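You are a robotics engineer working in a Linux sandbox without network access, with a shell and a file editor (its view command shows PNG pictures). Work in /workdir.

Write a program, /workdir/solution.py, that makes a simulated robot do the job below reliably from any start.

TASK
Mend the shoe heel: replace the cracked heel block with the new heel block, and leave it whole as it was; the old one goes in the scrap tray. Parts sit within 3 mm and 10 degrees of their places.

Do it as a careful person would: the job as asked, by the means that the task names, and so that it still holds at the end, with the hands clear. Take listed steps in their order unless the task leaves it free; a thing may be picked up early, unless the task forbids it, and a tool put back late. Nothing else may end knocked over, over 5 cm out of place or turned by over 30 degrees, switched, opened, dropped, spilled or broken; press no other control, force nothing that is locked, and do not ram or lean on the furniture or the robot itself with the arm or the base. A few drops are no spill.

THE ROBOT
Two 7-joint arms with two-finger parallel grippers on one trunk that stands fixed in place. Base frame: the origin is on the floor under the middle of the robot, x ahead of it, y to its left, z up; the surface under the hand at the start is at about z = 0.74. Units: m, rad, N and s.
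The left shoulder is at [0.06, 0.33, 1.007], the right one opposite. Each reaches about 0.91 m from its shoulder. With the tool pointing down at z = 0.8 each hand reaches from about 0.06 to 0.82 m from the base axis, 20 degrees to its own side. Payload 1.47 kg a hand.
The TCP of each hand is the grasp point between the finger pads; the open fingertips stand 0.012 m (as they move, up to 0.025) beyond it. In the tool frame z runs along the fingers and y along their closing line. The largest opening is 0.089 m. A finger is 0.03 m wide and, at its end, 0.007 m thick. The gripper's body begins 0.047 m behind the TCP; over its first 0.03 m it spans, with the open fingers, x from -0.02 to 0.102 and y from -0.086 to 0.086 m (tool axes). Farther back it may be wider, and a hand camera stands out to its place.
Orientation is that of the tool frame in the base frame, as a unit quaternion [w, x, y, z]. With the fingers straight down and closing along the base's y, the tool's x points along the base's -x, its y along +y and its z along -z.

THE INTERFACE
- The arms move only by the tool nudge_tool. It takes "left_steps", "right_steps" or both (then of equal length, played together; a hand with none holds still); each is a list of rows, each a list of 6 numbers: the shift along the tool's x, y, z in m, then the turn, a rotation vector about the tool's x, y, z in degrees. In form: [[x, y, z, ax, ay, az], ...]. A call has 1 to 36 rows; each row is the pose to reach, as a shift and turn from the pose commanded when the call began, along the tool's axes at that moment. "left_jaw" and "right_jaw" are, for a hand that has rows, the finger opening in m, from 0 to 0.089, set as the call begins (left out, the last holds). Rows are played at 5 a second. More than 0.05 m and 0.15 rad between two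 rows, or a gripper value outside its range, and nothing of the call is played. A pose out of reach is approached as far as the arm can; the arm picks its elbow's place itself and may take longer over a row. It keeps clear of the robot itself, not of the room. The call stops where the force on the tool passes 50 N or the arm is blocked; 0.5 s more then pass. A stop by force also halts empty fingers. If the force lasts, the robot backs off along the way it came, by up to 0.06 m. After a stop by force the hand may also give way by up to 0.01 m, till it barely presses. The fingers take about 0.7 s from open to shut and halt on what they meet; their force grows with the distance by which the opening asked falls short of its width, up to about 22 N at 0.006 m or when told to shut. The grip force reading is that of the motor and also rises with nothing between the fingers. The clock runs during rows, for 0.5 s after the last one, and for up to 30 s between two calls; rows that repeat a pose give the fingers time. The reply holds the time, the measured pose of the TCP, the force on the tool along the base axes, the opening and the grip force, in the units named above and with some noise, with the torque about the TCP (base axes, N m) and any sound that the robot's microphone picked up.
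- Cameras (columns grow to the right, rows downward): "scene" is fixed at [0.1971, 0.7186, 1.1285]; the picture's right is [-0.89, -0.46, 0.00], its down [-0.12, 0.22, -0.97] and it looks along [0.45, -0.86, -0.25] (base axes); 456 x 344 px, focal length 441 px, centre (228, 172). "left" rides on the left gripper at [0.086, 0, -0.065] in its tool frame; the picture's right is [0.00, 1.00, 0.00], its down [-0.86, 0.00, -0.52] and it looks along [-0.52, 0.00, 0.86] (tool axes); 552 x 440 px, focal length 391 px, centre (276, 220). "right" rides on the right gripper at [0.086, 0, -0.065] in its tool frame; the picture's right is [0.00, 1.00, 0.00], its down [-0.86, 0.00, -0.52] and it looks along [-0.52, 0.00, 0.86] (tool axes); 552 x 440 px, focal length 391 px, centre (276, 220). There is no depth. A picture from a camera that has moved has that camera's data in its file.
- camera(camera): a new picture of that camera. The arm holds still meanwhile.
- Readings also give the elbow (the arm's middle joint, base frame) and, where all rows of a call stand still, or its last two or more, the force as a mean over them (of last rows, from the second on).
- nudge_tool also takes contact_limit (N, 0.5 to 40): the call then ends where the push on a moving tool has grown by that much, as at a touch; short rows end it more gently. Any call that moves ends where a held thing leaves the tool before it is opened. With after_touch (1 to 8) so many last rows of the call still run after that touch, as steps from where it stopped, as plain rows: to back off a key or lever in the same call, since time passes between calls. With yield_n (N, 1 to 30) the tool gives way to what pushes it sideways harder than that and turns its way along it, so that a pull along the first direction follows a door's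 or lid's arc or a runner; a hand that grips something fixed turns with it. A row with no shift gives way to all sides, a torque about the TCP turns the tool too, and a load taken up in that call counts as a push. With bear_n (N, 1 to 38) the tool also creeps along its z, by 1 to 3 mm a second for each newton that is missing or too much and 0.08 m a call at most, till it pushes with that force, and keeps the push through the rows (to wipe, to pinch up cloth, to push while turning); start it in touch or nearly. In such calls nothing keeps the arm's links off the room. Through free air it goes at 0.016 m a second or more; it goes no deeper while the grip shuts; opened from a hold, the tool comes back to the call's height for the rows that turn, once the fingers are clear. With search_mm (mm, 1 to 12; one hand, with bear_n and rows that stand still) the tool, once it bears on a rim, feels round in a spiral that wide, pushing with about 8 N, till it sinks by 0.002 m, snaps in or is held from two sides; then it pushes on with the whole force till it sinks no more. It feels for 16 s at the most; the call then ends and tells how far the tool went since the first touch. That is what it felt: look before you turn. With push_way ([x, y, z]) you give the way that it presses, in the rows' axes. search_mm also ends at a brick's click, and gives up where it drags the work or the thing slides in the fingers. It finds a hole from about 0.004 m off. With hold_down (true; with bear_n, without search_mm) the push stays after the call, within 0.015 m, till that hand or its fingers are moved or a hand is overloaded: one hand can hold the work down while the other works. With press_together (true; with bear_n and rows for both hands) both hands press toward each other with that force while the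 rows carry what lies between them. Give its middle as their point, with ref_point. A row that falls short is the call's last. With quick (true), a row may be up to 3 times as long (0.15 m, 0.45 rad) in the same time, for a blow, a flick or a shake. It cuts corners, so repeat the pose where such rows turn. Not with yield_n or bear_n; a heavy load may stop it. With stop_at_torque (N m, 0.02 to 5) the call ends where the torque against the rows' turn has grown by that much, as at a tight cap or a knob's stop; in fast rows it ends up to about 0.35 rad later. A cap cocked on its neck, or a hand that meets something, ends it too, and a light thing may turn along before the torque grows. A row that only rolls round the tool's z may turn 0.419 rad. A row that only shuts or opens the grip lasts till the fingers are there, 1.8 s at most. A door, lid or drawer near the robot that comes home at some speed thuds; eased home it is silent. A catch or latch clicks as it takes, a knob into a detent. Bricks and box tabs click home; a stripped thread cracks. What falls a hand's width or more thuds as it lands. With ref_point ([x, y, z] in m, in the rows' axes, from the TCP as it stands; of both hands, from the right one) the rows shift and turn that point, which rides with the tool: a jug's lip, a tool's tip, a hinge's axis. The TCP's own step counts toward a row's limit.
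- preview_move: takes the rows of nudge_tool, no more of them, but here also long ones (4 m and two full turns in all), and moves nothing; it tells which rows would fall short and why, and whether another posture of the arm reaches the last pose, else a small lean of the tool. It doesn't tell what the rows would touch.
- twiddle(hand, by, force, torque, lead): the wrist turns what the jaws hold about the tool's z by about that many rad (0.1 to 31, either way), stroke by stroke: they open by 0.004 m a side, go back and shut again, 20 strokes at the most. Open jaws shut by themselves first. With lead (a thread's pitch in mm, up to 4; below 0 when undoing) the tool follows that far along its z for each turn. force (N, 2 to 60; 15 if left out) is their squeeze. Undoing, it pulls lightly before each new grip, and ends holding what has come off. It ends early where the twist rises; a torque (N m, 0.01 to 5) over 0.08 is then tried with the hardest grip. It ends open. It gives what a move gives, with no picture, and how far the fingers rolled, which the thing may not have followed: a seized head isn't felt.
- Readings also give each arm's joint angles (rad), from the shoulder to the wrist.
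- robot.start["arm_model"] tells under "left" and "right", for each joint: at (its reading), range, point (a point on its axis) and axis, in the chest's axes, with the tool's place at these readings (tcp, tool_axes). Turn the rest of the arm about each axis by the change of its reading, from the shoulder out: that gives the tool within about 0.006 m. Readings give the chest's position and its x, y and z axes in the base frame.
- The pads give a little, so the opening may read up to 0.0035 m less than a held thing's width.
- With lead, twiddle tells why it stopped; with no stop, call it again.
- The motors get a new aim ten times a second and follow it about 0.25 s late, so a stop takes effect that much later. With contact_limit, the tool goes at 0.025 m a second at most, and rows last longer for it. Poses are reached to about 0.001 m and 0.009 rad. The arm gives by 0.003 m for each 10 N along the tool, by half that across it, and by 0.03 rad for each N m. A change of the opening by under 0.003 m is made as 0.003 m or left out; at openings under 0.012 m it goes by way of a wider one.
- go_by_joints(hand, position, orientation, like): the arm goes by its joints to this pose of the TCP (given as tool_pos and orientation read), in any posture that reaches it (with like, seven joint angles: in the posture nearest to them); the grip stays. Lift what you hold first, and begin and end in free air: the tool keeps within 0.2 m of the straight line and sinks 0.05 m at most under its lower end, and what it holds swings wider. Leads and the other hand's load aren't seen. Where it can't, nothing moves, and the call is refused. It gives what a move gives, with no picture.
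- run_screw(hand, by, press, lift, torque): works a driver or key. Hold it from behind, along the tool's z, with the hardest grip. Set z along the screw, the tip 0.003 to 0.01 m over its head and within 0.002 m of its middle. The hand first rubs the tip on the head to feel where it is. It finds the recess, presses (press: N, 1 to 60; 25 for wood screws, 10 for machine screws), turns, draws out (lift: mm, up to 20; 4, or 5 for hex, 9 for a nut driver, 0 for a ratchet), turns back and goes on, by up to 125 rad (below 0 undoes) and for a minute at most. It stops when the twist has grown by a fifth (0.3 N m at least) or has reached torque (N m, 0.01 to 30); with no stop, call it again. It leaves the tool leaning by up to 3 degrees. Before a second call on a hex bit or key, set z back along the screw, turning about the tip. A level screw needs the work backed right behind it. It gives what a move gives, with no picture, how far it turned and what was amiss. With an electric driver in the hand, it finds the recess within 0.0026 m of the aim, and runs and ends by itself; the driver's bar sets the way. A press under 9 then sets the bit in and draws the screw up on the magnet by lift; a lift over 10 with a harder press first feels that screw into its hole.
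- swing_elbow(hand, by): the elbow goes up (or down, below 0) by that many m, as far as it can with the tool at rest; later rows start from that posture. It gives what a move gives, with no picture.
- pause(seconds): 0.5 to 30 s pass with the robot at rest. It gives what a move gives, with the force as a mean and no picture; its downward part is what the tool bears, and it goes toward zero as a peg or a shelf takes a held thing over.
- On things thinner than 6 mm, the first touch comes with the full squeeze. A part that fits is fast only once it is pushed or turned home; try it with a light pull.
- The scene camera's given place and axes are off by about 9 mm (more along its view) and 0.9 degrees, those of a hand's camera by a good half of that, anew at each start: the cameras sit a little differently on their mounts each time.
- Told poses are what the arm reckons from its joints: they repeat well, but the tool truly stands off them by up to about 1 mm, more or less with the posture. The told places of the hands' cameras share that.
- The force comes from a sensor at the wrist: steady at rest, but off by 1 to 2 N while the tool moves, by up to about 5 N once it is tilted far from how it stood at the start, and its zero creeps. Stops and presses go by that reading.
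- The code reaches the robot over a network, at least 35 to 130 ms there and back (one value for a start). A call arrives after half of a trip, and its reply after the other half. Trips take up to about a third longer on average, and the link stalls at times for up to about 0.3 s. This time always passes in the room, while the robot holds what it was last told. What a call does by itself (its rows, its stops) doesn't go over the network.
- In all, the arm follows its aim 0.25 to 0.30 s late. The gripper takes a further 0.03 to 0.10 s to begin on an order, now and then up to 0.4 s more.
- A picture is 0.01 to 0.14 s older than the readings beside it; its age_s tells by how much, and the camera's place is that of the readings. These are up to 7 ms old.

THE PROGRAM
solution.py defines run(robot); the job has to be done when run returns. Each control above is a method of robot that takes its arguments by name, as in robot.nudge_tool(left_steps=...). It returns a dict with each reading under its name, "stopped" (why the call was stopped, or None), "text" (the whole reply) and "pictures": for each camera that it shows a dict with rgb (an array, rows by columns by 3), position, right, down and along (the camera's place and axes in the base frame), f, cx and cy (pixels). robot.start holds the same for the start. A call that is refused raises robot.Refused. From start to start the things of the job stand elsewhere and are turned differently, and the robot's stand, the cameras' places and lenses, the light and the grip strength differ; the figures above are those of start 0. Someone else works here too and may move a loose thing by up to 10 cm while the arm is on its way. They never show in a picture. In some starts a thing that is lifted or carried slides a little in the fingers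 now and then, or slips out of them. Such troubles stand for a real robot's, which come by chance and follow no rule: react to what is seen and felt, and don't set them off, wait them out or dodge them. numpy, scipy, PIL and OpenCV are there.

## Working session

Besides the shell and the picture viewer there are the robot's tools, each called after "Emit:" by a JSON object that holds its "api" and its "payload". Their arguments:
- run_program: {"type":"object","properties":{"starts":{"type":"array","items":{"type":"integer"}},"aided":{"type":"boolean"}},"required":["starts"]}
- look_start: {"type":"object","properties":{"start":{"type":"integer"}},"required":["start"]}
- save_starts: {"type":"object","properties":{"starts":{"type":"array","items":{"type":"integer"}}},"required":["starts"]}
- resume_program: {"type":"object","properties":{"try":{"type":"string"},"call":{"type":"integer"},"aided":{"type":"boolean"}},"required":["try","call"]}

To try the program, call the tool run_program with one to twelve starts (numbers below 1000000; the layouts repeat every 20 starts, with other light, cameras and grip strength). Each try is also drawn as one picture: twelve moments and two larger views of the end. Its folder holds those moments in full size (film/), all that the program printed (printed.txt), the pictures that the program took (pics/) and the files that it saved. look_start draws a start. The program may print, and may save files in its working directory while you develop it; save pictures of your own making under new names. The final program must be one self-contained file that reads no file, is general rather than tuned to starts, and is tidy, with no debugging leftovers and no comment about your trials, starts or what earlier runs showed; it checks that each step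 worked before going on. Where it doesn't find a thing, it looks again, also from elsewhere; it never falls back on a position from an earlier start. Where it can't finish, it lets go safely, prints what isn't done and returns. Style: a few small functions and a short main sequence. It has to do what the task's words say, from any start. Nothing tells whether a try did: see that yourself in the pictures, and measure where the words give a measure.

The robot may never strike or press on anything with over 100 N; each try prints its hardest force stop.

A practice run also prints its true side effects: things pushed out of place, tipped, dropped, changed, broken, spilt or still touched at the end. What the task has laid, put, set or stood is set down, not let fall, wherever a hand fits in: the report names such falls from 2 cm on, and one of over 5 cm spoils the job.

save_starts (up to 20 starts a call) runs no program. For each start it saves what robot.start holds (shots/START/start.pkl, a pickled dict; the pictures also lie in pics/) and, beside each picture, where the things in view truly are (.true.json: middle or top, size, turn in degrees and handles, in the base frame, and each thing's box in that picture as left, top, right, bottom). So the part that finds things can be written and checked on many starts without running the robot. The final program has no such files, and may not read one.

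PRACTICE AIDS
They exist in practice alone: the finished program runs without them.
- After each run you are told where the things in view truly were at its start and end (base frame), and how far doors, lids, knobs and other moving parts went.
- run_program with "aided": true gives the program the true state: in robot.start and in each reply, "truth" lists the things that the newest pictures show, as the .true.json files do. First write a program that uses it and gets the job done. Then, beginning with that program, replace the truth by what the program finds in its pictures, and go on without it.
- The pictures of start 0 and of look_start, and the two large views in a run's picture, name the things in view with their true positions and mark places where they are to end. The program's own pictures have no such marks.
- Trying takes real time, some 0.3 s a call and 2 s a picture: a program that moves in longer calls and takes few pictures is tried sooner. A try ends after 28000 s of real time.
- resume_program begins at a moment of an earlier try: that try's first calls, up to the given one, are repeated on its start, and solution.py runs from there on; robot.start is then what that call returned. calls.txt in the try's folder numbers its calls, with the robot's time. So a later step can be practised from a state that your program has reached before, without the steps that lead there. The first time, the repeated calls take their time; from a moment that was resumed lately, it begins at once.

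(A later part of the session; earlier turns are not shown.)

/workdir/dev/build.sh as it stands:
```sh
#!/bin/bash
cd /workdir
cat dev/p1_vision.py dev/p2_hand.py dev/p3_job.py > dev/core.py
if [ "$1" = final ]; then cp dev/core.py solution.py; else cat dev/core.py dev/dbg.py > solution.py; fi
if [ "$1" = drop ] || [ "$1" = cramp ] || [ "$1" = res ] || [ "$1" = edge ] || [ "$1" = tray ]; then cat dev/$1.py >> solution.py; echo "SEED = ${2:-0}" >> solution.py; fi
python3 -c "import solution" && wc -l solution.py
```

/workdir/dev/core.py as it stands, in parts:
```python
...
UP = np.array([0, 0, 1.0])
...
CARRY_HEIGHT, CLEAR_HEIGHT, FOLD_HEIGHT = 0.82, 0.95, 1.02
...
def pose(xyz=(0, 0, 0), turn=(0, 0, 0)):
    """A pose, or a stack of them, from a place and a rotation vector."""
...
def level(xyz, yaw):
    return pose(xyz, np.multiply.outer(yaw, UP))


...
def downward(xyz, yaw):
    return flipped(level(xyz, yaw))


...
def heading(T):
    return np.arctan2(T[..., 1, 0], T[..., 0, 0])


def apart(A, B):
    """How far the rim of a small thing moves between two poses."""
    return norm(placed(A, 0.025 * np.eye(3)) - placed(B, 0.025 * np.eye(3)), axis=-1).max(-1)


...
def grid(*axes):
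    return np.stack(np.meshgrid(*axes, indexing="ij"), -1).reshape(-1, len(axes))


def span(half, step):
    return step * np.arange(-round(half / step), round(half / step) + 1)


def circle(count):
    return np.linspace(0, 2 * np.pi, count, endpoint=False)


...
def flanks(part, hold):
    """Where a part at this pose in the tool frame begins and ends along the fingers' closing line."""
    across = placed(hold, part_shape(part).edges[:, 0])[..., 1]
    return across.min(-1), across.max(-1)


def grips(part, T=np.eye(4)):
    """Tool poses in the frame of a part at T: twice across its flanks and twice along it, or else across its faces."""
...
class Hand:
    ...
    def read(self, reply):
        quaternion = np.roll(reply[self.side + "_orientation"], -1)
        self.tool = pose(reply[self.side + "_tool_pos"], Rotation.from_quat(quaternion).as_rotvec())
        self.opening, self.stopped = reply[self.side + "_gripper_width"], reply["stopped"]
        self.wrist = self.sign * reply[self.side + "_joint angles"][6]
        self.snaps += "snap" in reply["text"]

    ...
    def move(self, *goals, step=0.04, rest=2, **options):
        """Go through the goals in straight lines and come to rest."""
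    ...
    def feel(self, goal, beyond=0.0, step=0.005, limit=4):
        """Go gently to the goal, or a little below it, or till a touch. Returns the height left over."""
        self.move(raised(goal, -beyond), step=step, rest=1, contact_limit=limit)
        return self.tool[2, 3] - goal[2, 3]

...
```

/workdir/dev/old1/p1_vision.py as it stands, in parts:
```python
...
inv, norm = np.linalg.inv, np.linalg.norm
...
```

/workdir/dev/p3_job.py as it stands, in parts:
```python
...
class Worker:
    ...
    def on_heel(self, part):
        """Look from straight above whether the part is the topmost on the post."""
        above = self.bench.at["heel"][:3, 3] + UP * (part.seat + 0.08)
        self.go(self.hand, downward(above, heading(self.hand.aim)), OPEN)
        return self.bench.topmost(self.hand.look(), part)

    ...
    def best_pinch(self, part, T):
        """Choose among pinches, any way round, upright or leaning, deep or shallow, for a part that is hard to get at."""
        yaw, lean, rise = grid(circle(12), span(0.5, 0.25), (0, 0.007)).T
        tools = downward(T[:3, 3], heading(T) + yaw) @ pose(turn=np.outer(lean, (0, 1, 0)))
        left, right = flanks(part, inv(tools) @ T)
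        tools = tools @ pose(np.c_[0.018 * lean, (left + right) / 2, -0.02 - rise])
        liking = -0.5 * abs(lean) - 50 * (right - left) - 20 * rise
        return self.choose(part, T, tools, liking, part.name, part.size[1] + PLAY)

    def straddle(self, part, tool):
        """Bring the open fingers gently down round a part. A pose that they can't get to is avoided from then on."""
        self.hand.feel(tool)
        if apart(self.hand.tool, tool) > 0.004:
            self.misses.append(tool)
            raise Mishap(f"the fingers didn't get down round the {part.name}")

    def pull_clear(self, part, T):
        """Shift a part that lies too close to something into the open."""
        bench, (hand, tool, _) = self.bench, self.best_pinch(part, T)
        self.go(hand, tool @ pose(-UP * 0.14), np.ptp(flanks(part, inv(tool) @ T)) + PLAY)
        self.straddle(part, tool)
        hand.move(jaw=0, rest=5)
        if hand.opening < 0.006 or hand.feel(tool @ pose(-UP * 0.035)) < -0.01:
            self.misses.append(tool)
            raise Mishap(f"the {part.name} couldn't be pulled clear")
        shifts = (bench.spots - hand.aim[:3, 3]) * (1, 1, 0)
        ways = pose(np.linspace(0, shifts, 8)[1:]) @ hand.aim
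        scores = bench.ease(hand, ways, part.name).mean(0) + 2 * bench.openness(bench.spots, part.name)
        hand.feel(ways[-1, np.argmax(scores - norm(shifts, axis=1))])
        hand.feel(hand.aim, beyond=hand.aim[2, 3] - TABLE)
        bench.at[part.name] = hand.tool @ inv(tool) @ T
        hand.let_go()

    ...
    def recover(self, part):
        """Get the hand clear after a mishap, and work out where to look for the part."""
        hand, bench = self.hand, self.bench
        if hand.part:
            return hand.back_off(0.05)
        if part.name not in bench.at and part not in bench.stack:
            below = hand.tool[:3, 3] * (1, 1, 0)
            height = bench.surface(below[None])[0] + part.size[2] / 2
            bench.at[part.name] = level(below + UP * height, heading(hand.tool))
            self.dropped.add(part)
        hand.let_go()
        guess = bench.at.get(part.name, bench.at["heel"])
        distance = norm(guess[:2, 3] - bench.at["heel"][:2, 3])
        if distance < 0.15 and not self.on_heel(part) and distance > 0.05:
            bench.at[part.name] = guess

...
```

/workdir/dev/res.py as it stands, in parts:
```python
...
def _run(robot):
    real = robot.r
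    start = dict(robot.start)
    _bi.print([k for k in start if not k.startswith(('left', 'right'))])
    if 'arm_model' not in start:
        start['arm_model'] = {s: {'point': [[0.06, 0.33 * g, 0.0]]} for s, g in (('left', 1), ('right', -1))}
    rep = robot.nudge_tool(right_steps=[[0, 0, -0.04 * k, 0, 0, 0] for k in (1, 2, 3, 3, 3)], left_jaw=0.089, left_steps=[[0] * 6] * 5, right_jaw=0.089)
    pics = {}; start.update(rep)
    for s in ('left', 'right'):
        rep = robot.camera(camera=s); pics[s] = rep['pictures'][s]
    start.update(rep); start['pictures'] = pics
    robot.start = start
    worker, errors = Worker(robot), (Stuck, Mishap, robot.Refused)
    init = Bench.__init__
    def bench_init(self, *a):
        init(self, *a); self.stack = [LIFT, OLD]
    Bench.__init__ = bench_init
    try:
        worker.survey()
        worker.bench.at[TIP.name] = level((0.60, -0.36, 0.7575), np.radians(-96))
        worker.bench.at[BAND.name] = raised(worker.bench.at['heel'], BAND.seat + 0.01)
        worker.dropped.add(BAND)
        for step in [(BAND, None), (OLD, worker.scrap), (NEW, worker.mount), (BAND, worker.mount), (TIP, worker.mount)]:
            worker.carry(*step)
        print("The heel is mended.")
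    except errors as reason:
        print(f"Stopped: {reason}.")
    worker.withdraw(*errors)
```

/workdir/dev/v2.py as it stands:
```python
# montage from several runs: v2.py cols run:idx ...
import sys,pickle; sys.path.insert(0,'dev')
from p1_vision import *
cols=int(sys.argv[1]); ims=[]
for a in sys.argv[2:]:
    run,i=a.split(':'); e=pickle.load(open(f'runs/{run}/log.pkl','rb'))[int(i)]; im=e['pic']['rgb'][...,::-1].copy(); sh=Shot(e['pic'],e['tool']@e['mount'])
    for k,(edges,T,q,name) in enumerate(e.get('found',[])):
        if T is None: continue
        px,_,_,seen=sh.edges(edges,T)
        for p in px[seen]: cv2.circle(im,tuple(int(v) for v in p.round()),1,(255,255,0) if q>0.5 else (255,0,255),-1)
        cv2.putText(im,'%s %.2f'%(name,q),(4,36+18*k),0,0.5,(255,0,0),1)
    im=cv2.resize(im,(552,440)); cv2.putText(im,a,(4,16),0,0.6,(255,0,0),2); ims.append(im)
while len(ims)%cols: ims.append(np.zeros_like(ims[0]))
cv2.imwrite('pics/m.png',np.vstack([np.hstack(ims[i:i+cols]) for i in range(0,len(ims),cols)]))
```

View /workdir/runs/041_start217/film.png

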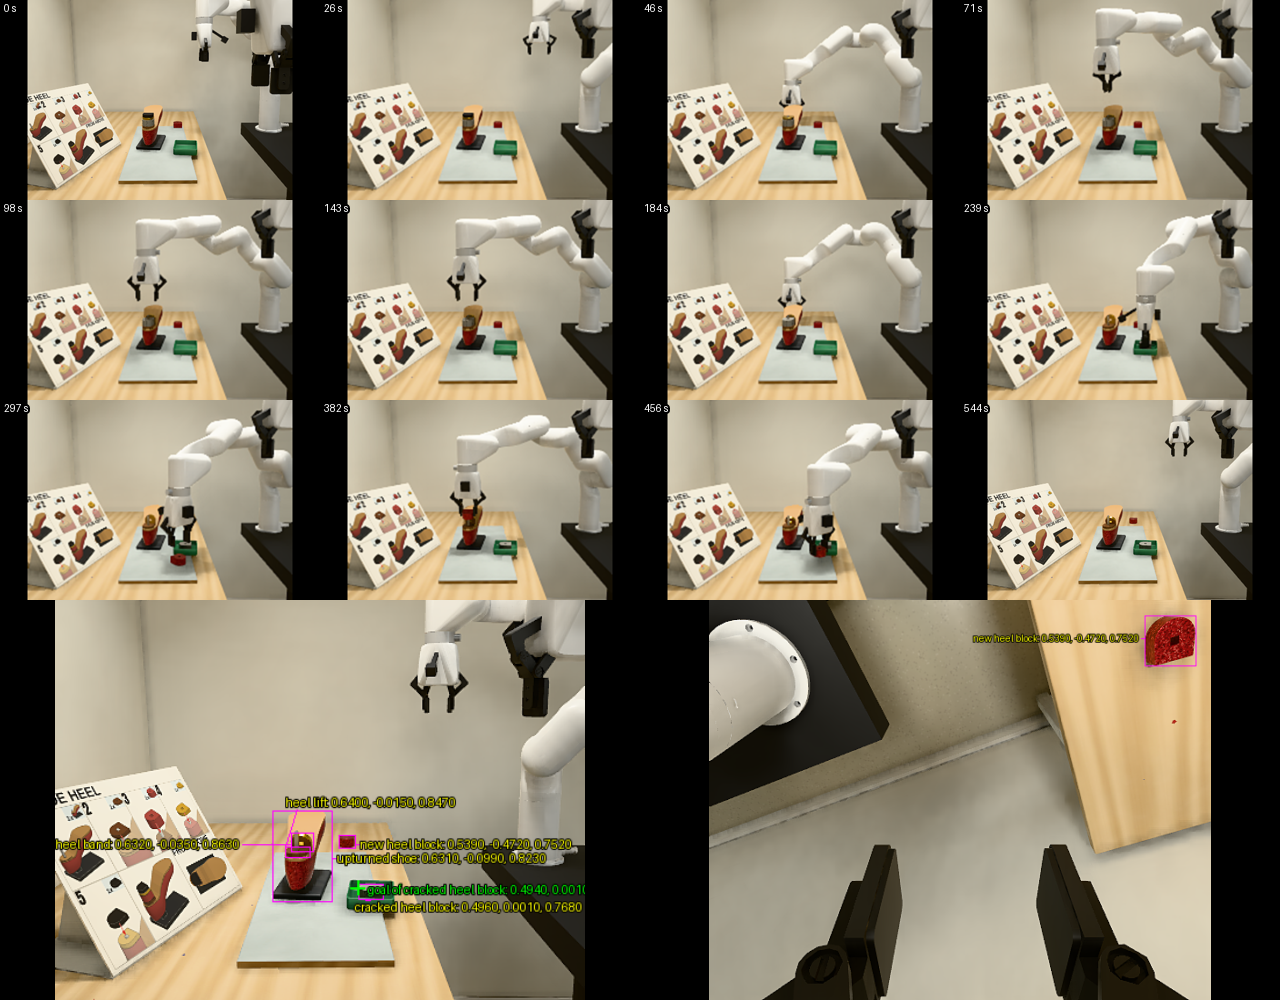

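```bash
cd /workdir && python3 - <<'E'
f='dev/p3_job.py'
p=open(f).read()
def sub(a,b):
    global p
    assert p.count(a)==1,(a,p.count(a)); p=p.replace(a,b)
sub('''    def straddle(self, part, tool):
''','''    def straddle(self, part, tool, leeway=0.004):
''')
sub('''        if apart(self.hand.tool, tool) > 0.004:
''','''        if apart(self.hand.tool, tool) > leeway:
''')
sub('''        self.straddle(part, tool)
        hand.move(jaw=0, rest=5)
        if hand.opening < 0.006 or hand.feel(tool @ pose(-UP * 0.035)) < -0.01:
''','''        self.straddle(part, tool, max(0.004, abs(T[2, :3]) @ part.size / 2 - 0.004))
        hand.move(jaw=0, rest=5)
        hold = inv(hand.tool) @ T
        if hand.opening < 0.006 or hand.feel(hand.aim @ pose(-UP * 0.035)) < -0.01:
''')
sub("bench.at[part.name] = hand.tool @ inv(tool) @ T","bench.at[part.name] = hand.tool @ hold")
sub("and not self.on_heel(part) and distance > 0.05:","and not self.on_heel(part) and (distance > 0.05 or guess[2, 3] > CARRY_HEIGHT):")
open(f,'w').write(p)
p=open('dev/res.py').read()
p=p.replace("level((0.60, -0.36, 0.7575), np.radians(-96))","level((0.6534, -0.411, 0.7455), np.radians(-96))")
open('dev/res.py','w').write(p)
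E
dev/build.sh res
```

```text
1228 solution.py
```

Emit:
{"api": "resume_program", "payload": {"try": "039_start217", "call": 38, "aided": true}}

```text
start 217: the program ran to its end; ended at 571 s after 180 calls; force stops 0; side effects: none; picture: runs/042_start217/film.png
truly, at the start (base frame, m): upturned shoe middle [0.632, -0.099, 0.823], turned -96.0 degrees; heel lift middle [0.641, -0.015, 0.847], turned -96.0 degrees; new heel block middle [0.517, -0.344, 0.764], turned 90.0 degrees; heel band middle [0.641, -0.015, 0.88], turned -96.0 degrees; rubber heel tip middle [0.641, -0.015, 0.891], turned -96.0 degrees; cracked heel block middle [0.641, -0.015, 0.863], turned -96.0 degrees; scrap tray top [0.494, 0.002, 0.756], turned -95.0 degrees; scrap tray middle [0.494, 0.002, 0.764], turned -95.0 degrees; heel work board middle [0.6, -0.053, 0.746], turned -88.0 degrees
truly, at the end (base frame, m): upturned shoe middle [0.632, -0.099, 0.823], turned -96.0 degrees; heel lift middle [0.641, -0.015, 0.847], turned -89.0 degrees; new heel block middle [0.641, -0.015, 0.863], turned -90.0 degrees; heel band middle [0.641, -0.015, 0.88], turned -90.0 degrees; rubber heel tip middle [0.641, -0.015, 0.891], turned -91.0 degrees; cracked heel block middle [0.464, 0.005, 0.766], turned 161.0 degrees; scrap tray top [0.466, 0.005, 0.754], turned -109.0 degrees
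['stopped', 'text', 'time_s', 'chest position', 'chest axes', 'truth', 'pictures', 'arm_model']
242 Trying again: the fingers didn't get down round the heel band.
266 Trying again: the fingers didn't get down round the heel band.
475 Trying again: the heel band slipped out of the fingers.
491 Trying again: the heel band slipped out of the fingers.
562 The heel is mended.
t=571 calls=180 pics=46 elbows 0.38 0.38
```

```bash
cd /workdir && grep -v "^ *[0-9.]* c[0-9]* *   [lrJ] \|>> feel" runs/042_start217/log.txt | sed -n 7,200p | cut -c1-170 | grep -v LOOK | head -100
```

```text
  85.8 c14  >> pick heel band
 101.5 c18    match heel band gold 3 q 0.54 moved 39.7 (0.6418 -0.0110 0.8866) y169.7 t36.1 ERR 8.8 31.0 20.6 yaw -115.3 (true tilt 89) 10.8s
 122.1 c22    match heel band gold 4 q 0.34 moved 64.1 (0.6453 0.0069 0.9091) y-10.4 t39.2 ERR 12.3 48.9 43.1 yaw 64.6 (true tilt 89) 18.4s
 122.1 c22    search heel band gold [4] 18299 24  q 0.38 (0.5164 -0.1428 0.7565) y83.0 t0.0 ERR -116.6 -100.8 -109.5 yaw 158.0 (true tilt 89) 1.6s
 149.9 c26    match heel band gold 5 q 0.10 moved 19.6 (0.5049 -0.1545 0.7565) y92.2 t0.0 ERR -128.1 -112.5 -109.5 yaw 167.2 (true tilt 89) 18.0s
 170.6 c28    search heel band gold [6] 18264 24  q 0.53 (0.6158 -0.0530 0.7742) y-7.5 t90.0 ERR -17.2 -11.0 -91.8 yaw 67.5 (true tilt 89) 1.9s
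 175.1 c30    match heel band gold 7 q 0.41 moved 7.3 (0.6129 -0.0573 0.7743) y113.0 t90.0 ERR -20.1 -15.3 -91.7 yaw -172.0 (true tilt 89) 17.9s
 195.8 c32    search heel band gold [8] 18212 24  q 0.66 (0.4396 -0.0665 0.7611) y-0.3 t90.0 ERR -193.4 -24.5 -104.9 yaw 74.7 (true tilt 89) 2.3s
 202.9 c34    match heel band gold 9 q 0.47 moved 72.4 (0.4530 -0.0478 0.8040) y-89.3 t55.0 ERR -180.0 -5.8 -62.0 yaw -14.3 (true tilt 89) 20.1s
 227.3 c36    search heel band gold [10] 18166 24  q 0.69 (0.6351 -0.0424 0.8661) y49.9 t90.0 ERR 2.1 -0.4 0.1 yaw 124.9 (true tilt 89) 2.5s
 233.7 c38    match heel band gold 11 q 0.80 moved 1.4 (0.6345 -0.0416 0.8663) y-112.4 t89.7 ERR 1.5 0.4 0.3 yaw -37.4 (true tilt 89) 0.5s
 233.7 c38  >> pull_clear heel band (0.6345 -0.0416 0.8663) y-112.4 t89.7
 236.1 c39  >> straddle heel band (0.6344 -0.0418 0.8863) y-22.4 t0.0
 242.1 c40  << left 20.7 mm
 242.1 c40  PRINT Trying again: the fingers didn't get down round the heel band.
 242.1 c40  >> recover heel band
 245.3 c42  >> on_heel heel band
 247.0 c44    match heel grey 12 q 0.77 moved 3.3 (0.6416 -0.0148 0.0001) y-97.3 t0.0 ERR 0.7 -1.0 0.1 yaw -0.3 (true tilt 0) 0.3s
 247.0 c44    match heel gold 12 q 0.57 moved 3.3 (0.6417 -0.0151 -0.0001) y-97.3 t0.0 ERR 0.6 -1.1 -0.1 yaw -0.3 (true tilt 0) 0.2s
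 247.0 c44  >> pick heel band
 249.3 c46    match heel band gold 13 q 0.81 moved 0.7 (0.6345 -0.0420 0.8666) y-108.3 t89.3 ERR 1.5 0.0 0.6 yaw -34.3 (true tilt 89) 0.6s
 249.3 c46  >> pull_clear heel band (0.6345 -0.0420 0.8666) y-108.3 t89.3
 260.0 c49  >> straddle heel band (0.6339 -0.0421 0.8871) y-18.3 t14.3
 266.0 c50  << left 19.8 mm
 266.0 c50  PRINT Trying again: the fingers didn't get down round the heel band.
 266.0 c50  >> recover heel band
 269.2 c52  >> on_heel heel band
 271.3 c54    match heel grey 14 q 0.68 moved 4.7 (0.6400 -0.0149 0.0003) y-97.1 t0.0 ERR -0.5 -1.0 0.3 yaw -0.1 (true tilt 0) 0.2s
 271.3 c54    match heel gold 14 q 0.48 moved 4.4 (0.6404 -0.0149 -0.0001) y-97.4 t0.0 ERR -0.6 -1.0 -0.1 yaw -0.4 (true tilt 0) 0.2s
 271.3 c54  >> pick heel band
 281.4 c59    match heel band gold 15 q 0.86 moved 0.6 (0.6346 -0.0416 0.8670) y-111.5 t89.1 ERR 1.6 0.4 1.0 yaw -35.5 (true tilt 89) 0.5s
 281.4 c59  >> pull_clear heel band (0.6346 -0.0416 0.8670) y-111.5 t89.1
 284.0 c60  >> straddle heel band (0.6347 -0.0419 0.8870) y8.5 t0.0
 290.0 c61  << left 16.7 mm
 294.4 c63  << left -0.3 mm
 296.4 c64  << left -0.2 mm
 297.5 c65  << left -2.3 mm
 302.8 c69    match heel band gold 16 q 0.61 moved 129.4 (0.6518 -0.0360 0.7889) y127.4 t75.5 ERR 119.8 -24.0 32.9 yaw -33.6 (true tilt 0) 10.5s
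 317.8 c71    match heel band gold 17 q 0.50 moved 5.3 (0.6481 -0.0385 0.7888) y124.2 t75.6 ERR 116.1 -26.5 32.8 yaw -36.8 (true tilt 0) 17.6s
 317.8 c71    search heel band gold [17] 18299 24  q 0.85 (0.5335 -0.0118 0.7598) y161.4 t0.0 ERR 1.5 0.2 3.8 yaw 0.4 (true tilt 0) 0.8s
 340.3 c73    match heel band gold 18 q 0.77 moved 2.7 (0.5319 -0.0121 0.7574) y161.9 t2.0 ERR -0.1 -0.1 1.4 yaw 0.9 (true tilt 0) 17.7s
 358.9 c74  >> straddle heel band (0.5305 -0.0109 0.7782) y161.9 t2.0
 362.3 c75  << left -0.4 mm
 362.3 c76    match heel band gold 19 q 0.56 moved 0.9 (0.5319 -0.0122 0.7572) y161.4 t1.5 ERR -0.1 -0.2 1.2 yaw 0.4 (true tilt 0) 14.5s
 380.2 c78  >> park
 380.2 c78  >> set_down (0.5226 0.1274 0.7565) y127.5 t0.0
 383.1 c80    hold heel band q 0.83 at [-5.4  0.1 21.4] change [-3.2 -0.1 -0.4] [-0.2 -0.5 -0.5] ERR -0.3 0.8 0.9 yaw 0.2 (true tilt 2)
 385.8 c81  << left 0.2 mm
 387.2 c82  << left 2.2 mm
 390.5 c84  >> pick cracked heel block
 394.0 c86    match heel grey 21 q 0.80 moved 4.0 (0.6408 -0.0148 -0.0000) y-88.9 t0.0 ERR -0.1 0.3 -0.0 yaw 0.1 (true tilt 0) 0.1s
 396.1 c87  >> straddle cracked heel block (0.6409 -0.0167 0.8863) y91.1 t0.0
 399.6 c88  << left -0.0 mm
 399.6 c89    match heel grey 22 q 0.78 moved 0.5 (0.6407 -0.0143 0.0000) y-89.1 t0.0 ERR -0.2 0.4 0.0 yaw -0.1 (true tilt 0) 0.1s
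 404.2 c91  >> scrap
 408.4 c93    hold cracked heel block q 0.75 at [ 2.1  0.  23.3] change [0. 0. 0.] [ 0.  0. -0.] ERR 0.3 -0.3 0.4 yaw -0.0 (true tilt 0)
 408.4 c93    match scrap tray green 23 q 0.73 moved 80.6 (0.4631 0.0055 0.7602) y70.7 t5.4 ERR -1.9 0.5 -1.8 yaw 179.7 (true tilt 9) 0.2s
 410.6 c95    hold cracked heel block q 0.76 at [ 2.1  0.  23.3] change [0. 0. 0.] [ 0.  0. -0.] ERR 0.2 -0.6 -0.2 yaw -0.1 (true tilt 0)
 410.6 c95    match scrap tray green 24 q 0.75 moved 3.8 (0.4659 0.0047 0.7615) y70.6 t10.1 ERR 0.9 -0.3 -0.5 yaw 179.6 (true tilt 9) 0.1s
 410.6 c95  >> set_down (0.4652 0.0047 0.7655) y160.0 t10.1
 413.1 c97    hold cracked heel block q 0.89 at [ 2.1  0.  23.3] change [0. 0. 0.] [ 0.  0. -0.] ERR 0.4 -0.1 -0.3 yaw -0.9 (true tilt 10)
 415.9 c98  << left 0.1 mm
 417.4 c99  << left 1.2 mm
 420.6 c102   match cracked heel block grey 26 q 0.83 moved 1.3 (0.4653 0.0047 0.7673) y160.3 t8.9 ERR 0.3 -0.3 1.3 yaw 0.3 (true tilt 9) 0.2s
 422.5 c104   match scrap tray green 27 q 0.74 moved 0.3 (0.4657 0.0047 0.7616) y70.6 t9.9 ERR 0.7 -0.3 -0.4 yaw 179.6 (true tilt 9) 0.1s
 422.5 c104 >> pick new heel block
 427.6 c106   match new heel block red 28 q 0.91 moved 2.2 (0.5168 -0.3440 0.7639) y89.8 t0.0 ERR -0.2 -0.0 -0.1 yaw -0.2 (true tilt 0) 0.1s
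 429.1 c107 >> straddle new heel block (0.5168 -0.3420 0.7827) y89.8 t0.0
 432.6 c108 << left -0.1 mm
 432.6 c109   match new heel block red 29 q 0.90 moved 0.3 (0.5169 -0.3441 0.7641) y89.8 t0.0 ERR -0.1 -0.1 0.1 yaw -0.2 (true tilt 0) 0.1s
 433.8 c110 << left -0.1 mm
 437.5 c112 >> mount
 444.3 c114   hold new heel block q 0.77 at [-5.8  0.  29.6] change [ -4.   -0.  -10.8] [-0.  14.7 -0.3] ERR -0.2 0.6 -1.0 yaw -0.2 (true tilt 16)
 444.3 c114   match heel brown 30 q 0.76 moved 1.1 (0.6411 -0.0153 0.0001) y-89.1 t0.0 ERR -0.1 -0.5 0.1 yaw -0.1 (true tilt 0) 0.1s
 453.1 c117 << left 0.7 mm
 456.8 c119 >> on_heel new heel block
 458.2 c121   match heel brown 31 q 0.38 moved 0.3 (0.6411 -0.0150 0.0001) y-89.1 t0.0 ERR 0.0 -0.3 0.1 yaw -0.1 (true tilt 0) 0.0s
 458.2 c121   match heel red 31 q 0.85 moved 0.9 (0.6414 -0.0152 -0.0005) y-90.8 t0.0 ERR 0.1 -0.3 -0.5 yaw -1.8 (true tilt 0) 0.1s
 458.2 c121 >> pick heel band
 465.9 c123   match heel band gold 32 q 0.93 moved 2.6 (0.5233 0.1265 0.7565) y127.7 t0.0 ERR 0.3 0.5 0.5 yaw -0.3 (true tilt 0) 0.3s
 467.5 c124 >> straddle heel band (0.5220 0.1280 0.7772) y127.7 t0.0
 471.0 c125 << left -0.5 mm
 471.0 c126   match heel band gold 33 q 0.94 moved 0.4 (0.5234 0.1266 0.7567) y127.9 t0.0 ERR 0.4 0.6 0.7 yaw -0.1 (true tilt 0) 0.3s
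 474.9 c128 PRINT Trying again: the heel band slipped out of the fingers.
 474.9 c128 >> recover heel band
 478.4 c130 >> pick heel band
 479.6 c132   match heel band gold 34 q 0.95 moved 8.3 (0.5259 0.1221 0.7565) y129.4 t0.0 ERR -0.1 0.1 0.5 yaw -0.6 (true tilt 0) 0.4s
 481.2 c133 >> straddle heel band (0.5246 0.1236 0.7773) y129.4 t0.0
 484.7 c134 << left -0.4 mm
 484.7 c135   match heel band gold 35 q 0.92 moved 0.5 (0.5261 0.1223 0.7569) y129.6 t0.0 ERR 0.1 0.3 0.9 yaw -0.4 (true tilt 0) 0.4s
 489.0 c137 >> mount
 490.6 c138 PRINT Trying again: the heel band slipped out of the fingers.
 490.6 c138 >> recover heel band
 493.9 c140 >> pick heel band
 495.1 c142   match heel band gold 36 q 0.95 moved 8.8 (0.5375 0.1144 0.7565) y124.6 t0.0 ERR 0.5 0.4 0.5 yaw -0.4 (true tilt 0) 0.4s
 498.4 c143 >> straddle heel band (0.5363 0.1161 0.7773) y124.6 t0.0
 501.6 c144 << left -0.0 mm
 501.6 c145   match heel band gold 37 q 0.92 moved 0.5 (0.5377 0.1144 0.7568) y125.1 t0.0 ERR 0.7 0.4 0.8 yaw 0.1 (true tilt 0) 0.4s
 505.8 c147 >> mount
 513.2 c149   hold heel band q 0.62 at [-6.   0.  21.4] change [-3.7 -0.  -0.5] [0.2 2.5 0.2] ERR 0.1 -1.1 0.4 yaw 0.2 (true tilt 4)
```

View /workdir/runs/042_start217/film.png

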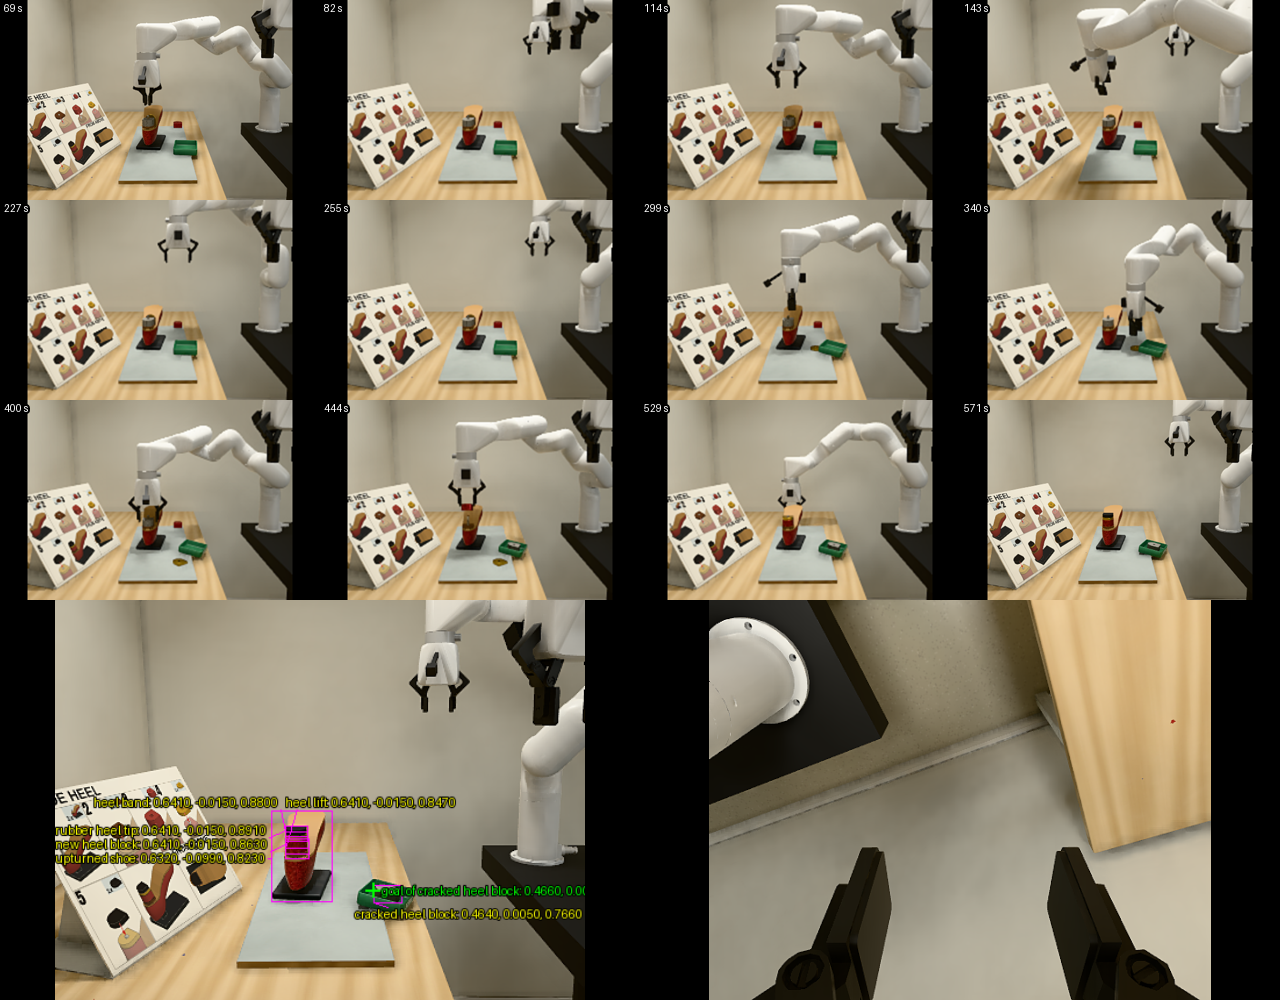

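```bash
cd /workdir && python3 - <<'E'
f='dev/p3_job.py'
p=open(f).read()
def sub(a,b):
    global p
    assert p.count(a)==1,(a,p.count(a)); p=p.replace(a,b)
sub('''    def straddle(self, part, tool, leeway=0.004):
''','''    def straddle(self, part, tool):
''')
sub("apart(self.hand.tool, tool) > leeway:","apart(self.hand.tool, tool) > 0.004:")
sub('''        self.straddle(part, tool, max(0.004, abs(T[2, :3]) @ part.size / 2 - 0.004))
        hand.move(jaw=0, rest=5)
        hold = inv(hand.tool) @ T
        if hand.opening < 0.006 or hand.feel(hand.aim @ pose(-UP * 0.035)) < -0.01:
''','''        self.straddle(part, tool)
        hand.move(jaw=0, rest=5)
        if hand.opening < 0.006 or hand.feel(tool @ pose(-UP * 0.035)) < -0.01:
''')
sub("bench.at[part.name] = hand.tool @ hold","bench.at[part.name] = hand.tool @ inv(tool) @ T")
sub('''        yaw, lean, rise = grid(circle(12), span(0.5, 0.25), (0, 0.007)).T
        tools = downward(T[:3, 3], heading(T) + yaw) @ pose(turn=np.outer(lean, (0, 1, 0)))
        left, right = flanks(part, inv(tools) @ T)
        tools = tools @ pose(np.c_[0.018 * lean, (left + right) / 2, -0.02 - rise])
        liking = -0.5 * abs(lean) - 50 * (right - left) - 20 * rise
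''','''        on_edge = abs(T[2, 2]) < 0.5
        yaw, lean, rise, shift = grid(circle(12), span(0.5 * (not on_edge), 0.25), (0, 0.007), span(0.012 * on_edge, 0.012)).T
        tools = downward(T[:3, 3], heading(T @ grips(part, T)[0]) + yaw) @ pose(turn=np.outer(lean, (0, 1, 0)))
        left, right = flanks(part, inv(tools) @ T)
        tools = tools @ pose(np.c_[0.018 * lean + shift, (left + right) / 2, -0.02 - rise])
        liking = -0.5 * abs(lean) - 0.5 * abs(np.sin(2 * yaw)) - 20 * (rise + abs(shift))
''')
open(f,'w').write(p)
E
dev/build.sh res
```

```text
1228 solution.py
```

Emit:
{"api": "resume_program", "payload": {"try": "039_start217", "call": 38, "aided": true}}

```text
start 217: the program ran to its end; ended at 617 s after 134 calls; force stops 0; side effects: none; picture: runs/043_start217/film.png
truly, at the start (base frame, m): upturned shoe middle [0.632, -0.099, 0.823], turned -96.0 degrees; heel lift middle [0.641, -0.015, 0.847], turned -96.0 degrees; new heel block middle [0.517, -0.344, 0.764], turned 90.0 degrees; heel band middle [0.641, -0.015, 0.88], turned -96.0 degrees; rubber heel tip middle [0.641, -0.015, 0.891], turned -96.0 degrees; cracked heel block middle [0.641, -0.015, 0.863], turned -96.0 degrees; scrap tray top [0.494, 0.002, 0.756], turned -95.0 degrees; scrap tray middle [0.494, 0.002, 0.764], turned -95.0 degrees; heel work board middle [0.6, -0.053, 0.746], turned -88.0 degrees
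truly, at the end (base frame, m): upturned shoe middle [0.632, -0.099, 0.823], turned -96.0 degrees; heel lift middle [0.641, -0.014, 0.847], turned -97.0 degrees; new heel block middle [0.517, -0.344, 0.764], turned 90.0 degrees; heel band middle [0.633, -0.042, 0.866], turned -58.0 degrees; cracked heel block middle [0.641, -0.014, 0.863], turned -96.0 degrees; scrap tray top [0.494, 0.002, 0.756], turned -95.0 degrees
['stopped', 'text', 'time_s', 'chest position', 'chest axes', 'truth', 'pictures', 'arm_model']
182 Trying again: the fingers didn't get down round the heel band.
208 Trying again: the heel band couldn't be pulled clear.
592 Stopped: the heel band isn't to be seen.
t=616 calls=134 pics=36 elbows 0.38 0.39
```

```bash
cd /workdir && grep -v "^ *[0-9.]* c[0-9]* *   [lrJ] \|>> feel" runs/043_start217/log.txt | sed -n 7,200p | cut -c1-150 | grep -v LOOK | head -44; python3 dev/v2.py 4 043_start217:8 043_start217:9 043_start217:10 043_start217:11 2>&1 | tail -3
```

```text
  85.0 c14  >> pick heel band
  99.7 c18    match heel band gold 3 q 0.55 moved 127.8 (0.6395 -0.0131 0.7777) y-65.4 t38.7 ERR 6.5 28.9 -88.3 yaw 9.6 (true tilt 89) 8.6s
 111.3 c20    match heel band gold 4 q 0.37 moved 43.8 (0.6267 -0.0240 0.7732) y-68.1 t89.5 ERR -6.3 18.0 -92.8 yaw 6.9 (true tilt 89) 14.3s
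 111.3 c20    search heel band gold [4] 18306 24  q 0.54 (0.6341 -0.0421 0.8642) y173.6 t90.0 ERR 1.1 -0.1 -1.8 yaw -111.4 (true tilt 89) 0.5s
 131.3 c22    match heel band gold 5 q 0.65 moved 5.5 (0.6390 -0.0424 0.8643) y172.2 t89.6 ERR 6.0 -0.4 -1.7 yaw -112.8 (true tilt 89) 0.4s
 131.3 c22  >> pull_clear heel band (0.6390 -0.0424 0.8643) y172.2 t89.6
 135.6 c23  >> straddle heel band (0.6390 -0.0424 0.8843) y82.2 t0.0
 142.0 c24  << left 0.4 mm
 146.1 c26  << left -1.2 mm
 147.3 c27  << left -0.2 mm
 148.3 c28  << left -0.1 mm
 155.2 c32    match heel band gold 6 q 0.40 moved 61.4 (0.6370 -0.0458 0.8677) y86.3 t87.0 ERR 1.0 -0.8 0.7 yaw 3.3 (true tilt 96) 7.5s
 155.2 c32    search heel band gold [6] 18306 24  q 0.42 (0.6348 -0.0462 0.8653) y-5.3 t90.0 ERR -1.2 -1.2 -1.7 yaw -88.3 (true tilt 96) 0.9s
 164.7 c34    match heel band gold 7 q 0.50 moved 1.9 (0.6355 -0.0456 0.8653) y-4.1 t87.0 ERR -0.5 -0.6 -1.7 yaw -87.1 (true tilt 96) 13.9s
 179.4 c35  >> straddle heel band (0.6375 -0.0473 0.8942) y-4.1 t3.0
 182.4 c36  << left 15.0 mm
 182.4 c36  PRINT Trying again: the fingers didn't get down round the heel band.
 182.4 c36  >> recover heel band
 185.6 c38  >> on_heel heel band
 187.5 c40    match heel grey 8 q 0.70 moved 3.5 (0.6414 -0.0152 -0.0003) y-98.3 t0.0 ERR 0.6 -1.1 -0.3 yaw -2.3 (true tilt 0) 0.1s
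 187.5 c40    match heel gold 8 q 0.52 moved 3.3 (0.6417 -0.0151 -0.0004) y-94.4 t0.0 ERR 0.7 -1.0 -0.4 yaw 1.6 (true tilt 0) 0.1s
 187.5 c40  >> pick heel band
 194.1 c42    match heel band gold 9 q 0.62 moved 5.3 (0.6322 -0.0446 0.8654) y-8.4 t86.9 ERR -3.8 0.4 -1.6 yaw -91.4 (true tilt 96) 0.4s
 194.1 c42  >> pull_clear heel band (0.6322 -0.0446 0.8654) y-8.4 t86.9
 198.6 c43  >> straddle heel band (0.6322 -0.0446 0.8854) y81.6 t0.0
 205.0 c44  << left 0.2 mm
 207.9 c46  << left -33.1 mm
 207.9 c46  PRINT Trying again: the heel band couldn't be pulled clear.
 207.9 c46  >> recover heel band
 211.1 c48  >> on_heel heel band
 213.0 c50    match heel grey 10 q 0.75 moved 5.4 (0.6412 -0.0150 -0.0002) y-103.2 t0.0 ERR 0.1 -0.8 -0.2 yaw -5.2 (true tilt 0) 0.1s
 213.0 c50    match heel gold 10 q 0.51 moved 7.0 (0.6409 -0.0147 -0.0001) y-106.6 t0.0 ERR -0.1 -0.6 -0.1 yaw -8.6 (true tilt 0) 0.1s
 213.0 c50  >> pick heel band
 217.1 c52    match heel band gold 11 q 0.49 moved 51.6 (0.6262 -0.0451 0.8782) y-0.7 t84.9 ERR -7.8 0.9 11.2 yaw -70.7 (true tilt 100) 13.9s
 217.1 c52    search heel band gold [11] 18306 24  q 0.24 (0.6173 -0.0335 0.8475) y61.5 t0.0 ERR -16.7 12.5 -19.5 yaw -8.5 (true tilt 100) 0.7s
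 233.5 c54    search heel band gold [12] 18306 24  q 0.43 (0.6823 -0.0334 0.7731) y-4.8 t90.0 ERR 48.3 12.6 -93.9 yaw -74.8 (true tilt 100) 0.7s
 240.5 c56    match heel band gold 13 q 0.33 moved 66.0 (0.6530 -0.0329 0.8069) y-24.0 t81.2 ERR 19.0 13.1 -60.1 yaw -94.0 (true tilt 100) 13.6s
 257.7 c58    search heel band gold [14] 18272 24  q 0.38 (0.6509 -0.4111 0.7445) y-94.1 t0.0 ERR 16.9 -365.1 -122.5 yaw -164.1 (true tilt 100) 2.0s
 265.3 c60    match heel band gold 15 q 0.36 moved 2.5 (0.6533 -0.4106 0.7439) y-95.9 t0.0 ERR 19.3 -364.6 -123.1 yaw -165.9 (true tilt 100) 15.7s
 287.2 c62    search heel band gold [16] 18235 24  q 0.54 (0.6429 -0.0339 0.8475) y164.1 t0.0 ERR 8.9 12.1 -19.5 yaw 94.1 (true tilt 100) 2.0s
 295.0 c64    match heel band gold 17 q 0.57 moved 39.9 (0.6350 -0.0465 0.8668) y41.9 t81.4 ERR 1.0 -0.5 -0.2 yaw -28.1 (true tilt 100) 15.4s
 313.8 c66    match heel band gold 18 q 0.66 moved 1.7 (0.6366 -0.0467 0.8668) y43.1 t81.0 ERR 2.6 -0.7 -0.2 yaw -26.9 (true tilt 100) 0.5s
 313.8 c66  >> pull_clear heel band (0.6366 -0.0467 0.8668) y43.1 t81.0
 318.4 c67  >> straddle heel band (0.6374 -0.0468 0.8868) y80.8 t0.0
```

```bash
cd /workdir && cp dev/v3/p1_vision.py dev/v3/p2_hand.py dev/v3/p3_job.py dev/ && dev/build.sh final && cmp solution.py dev/final_v3.py && echo restored
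```

```text
1102 solution.py
restored
```

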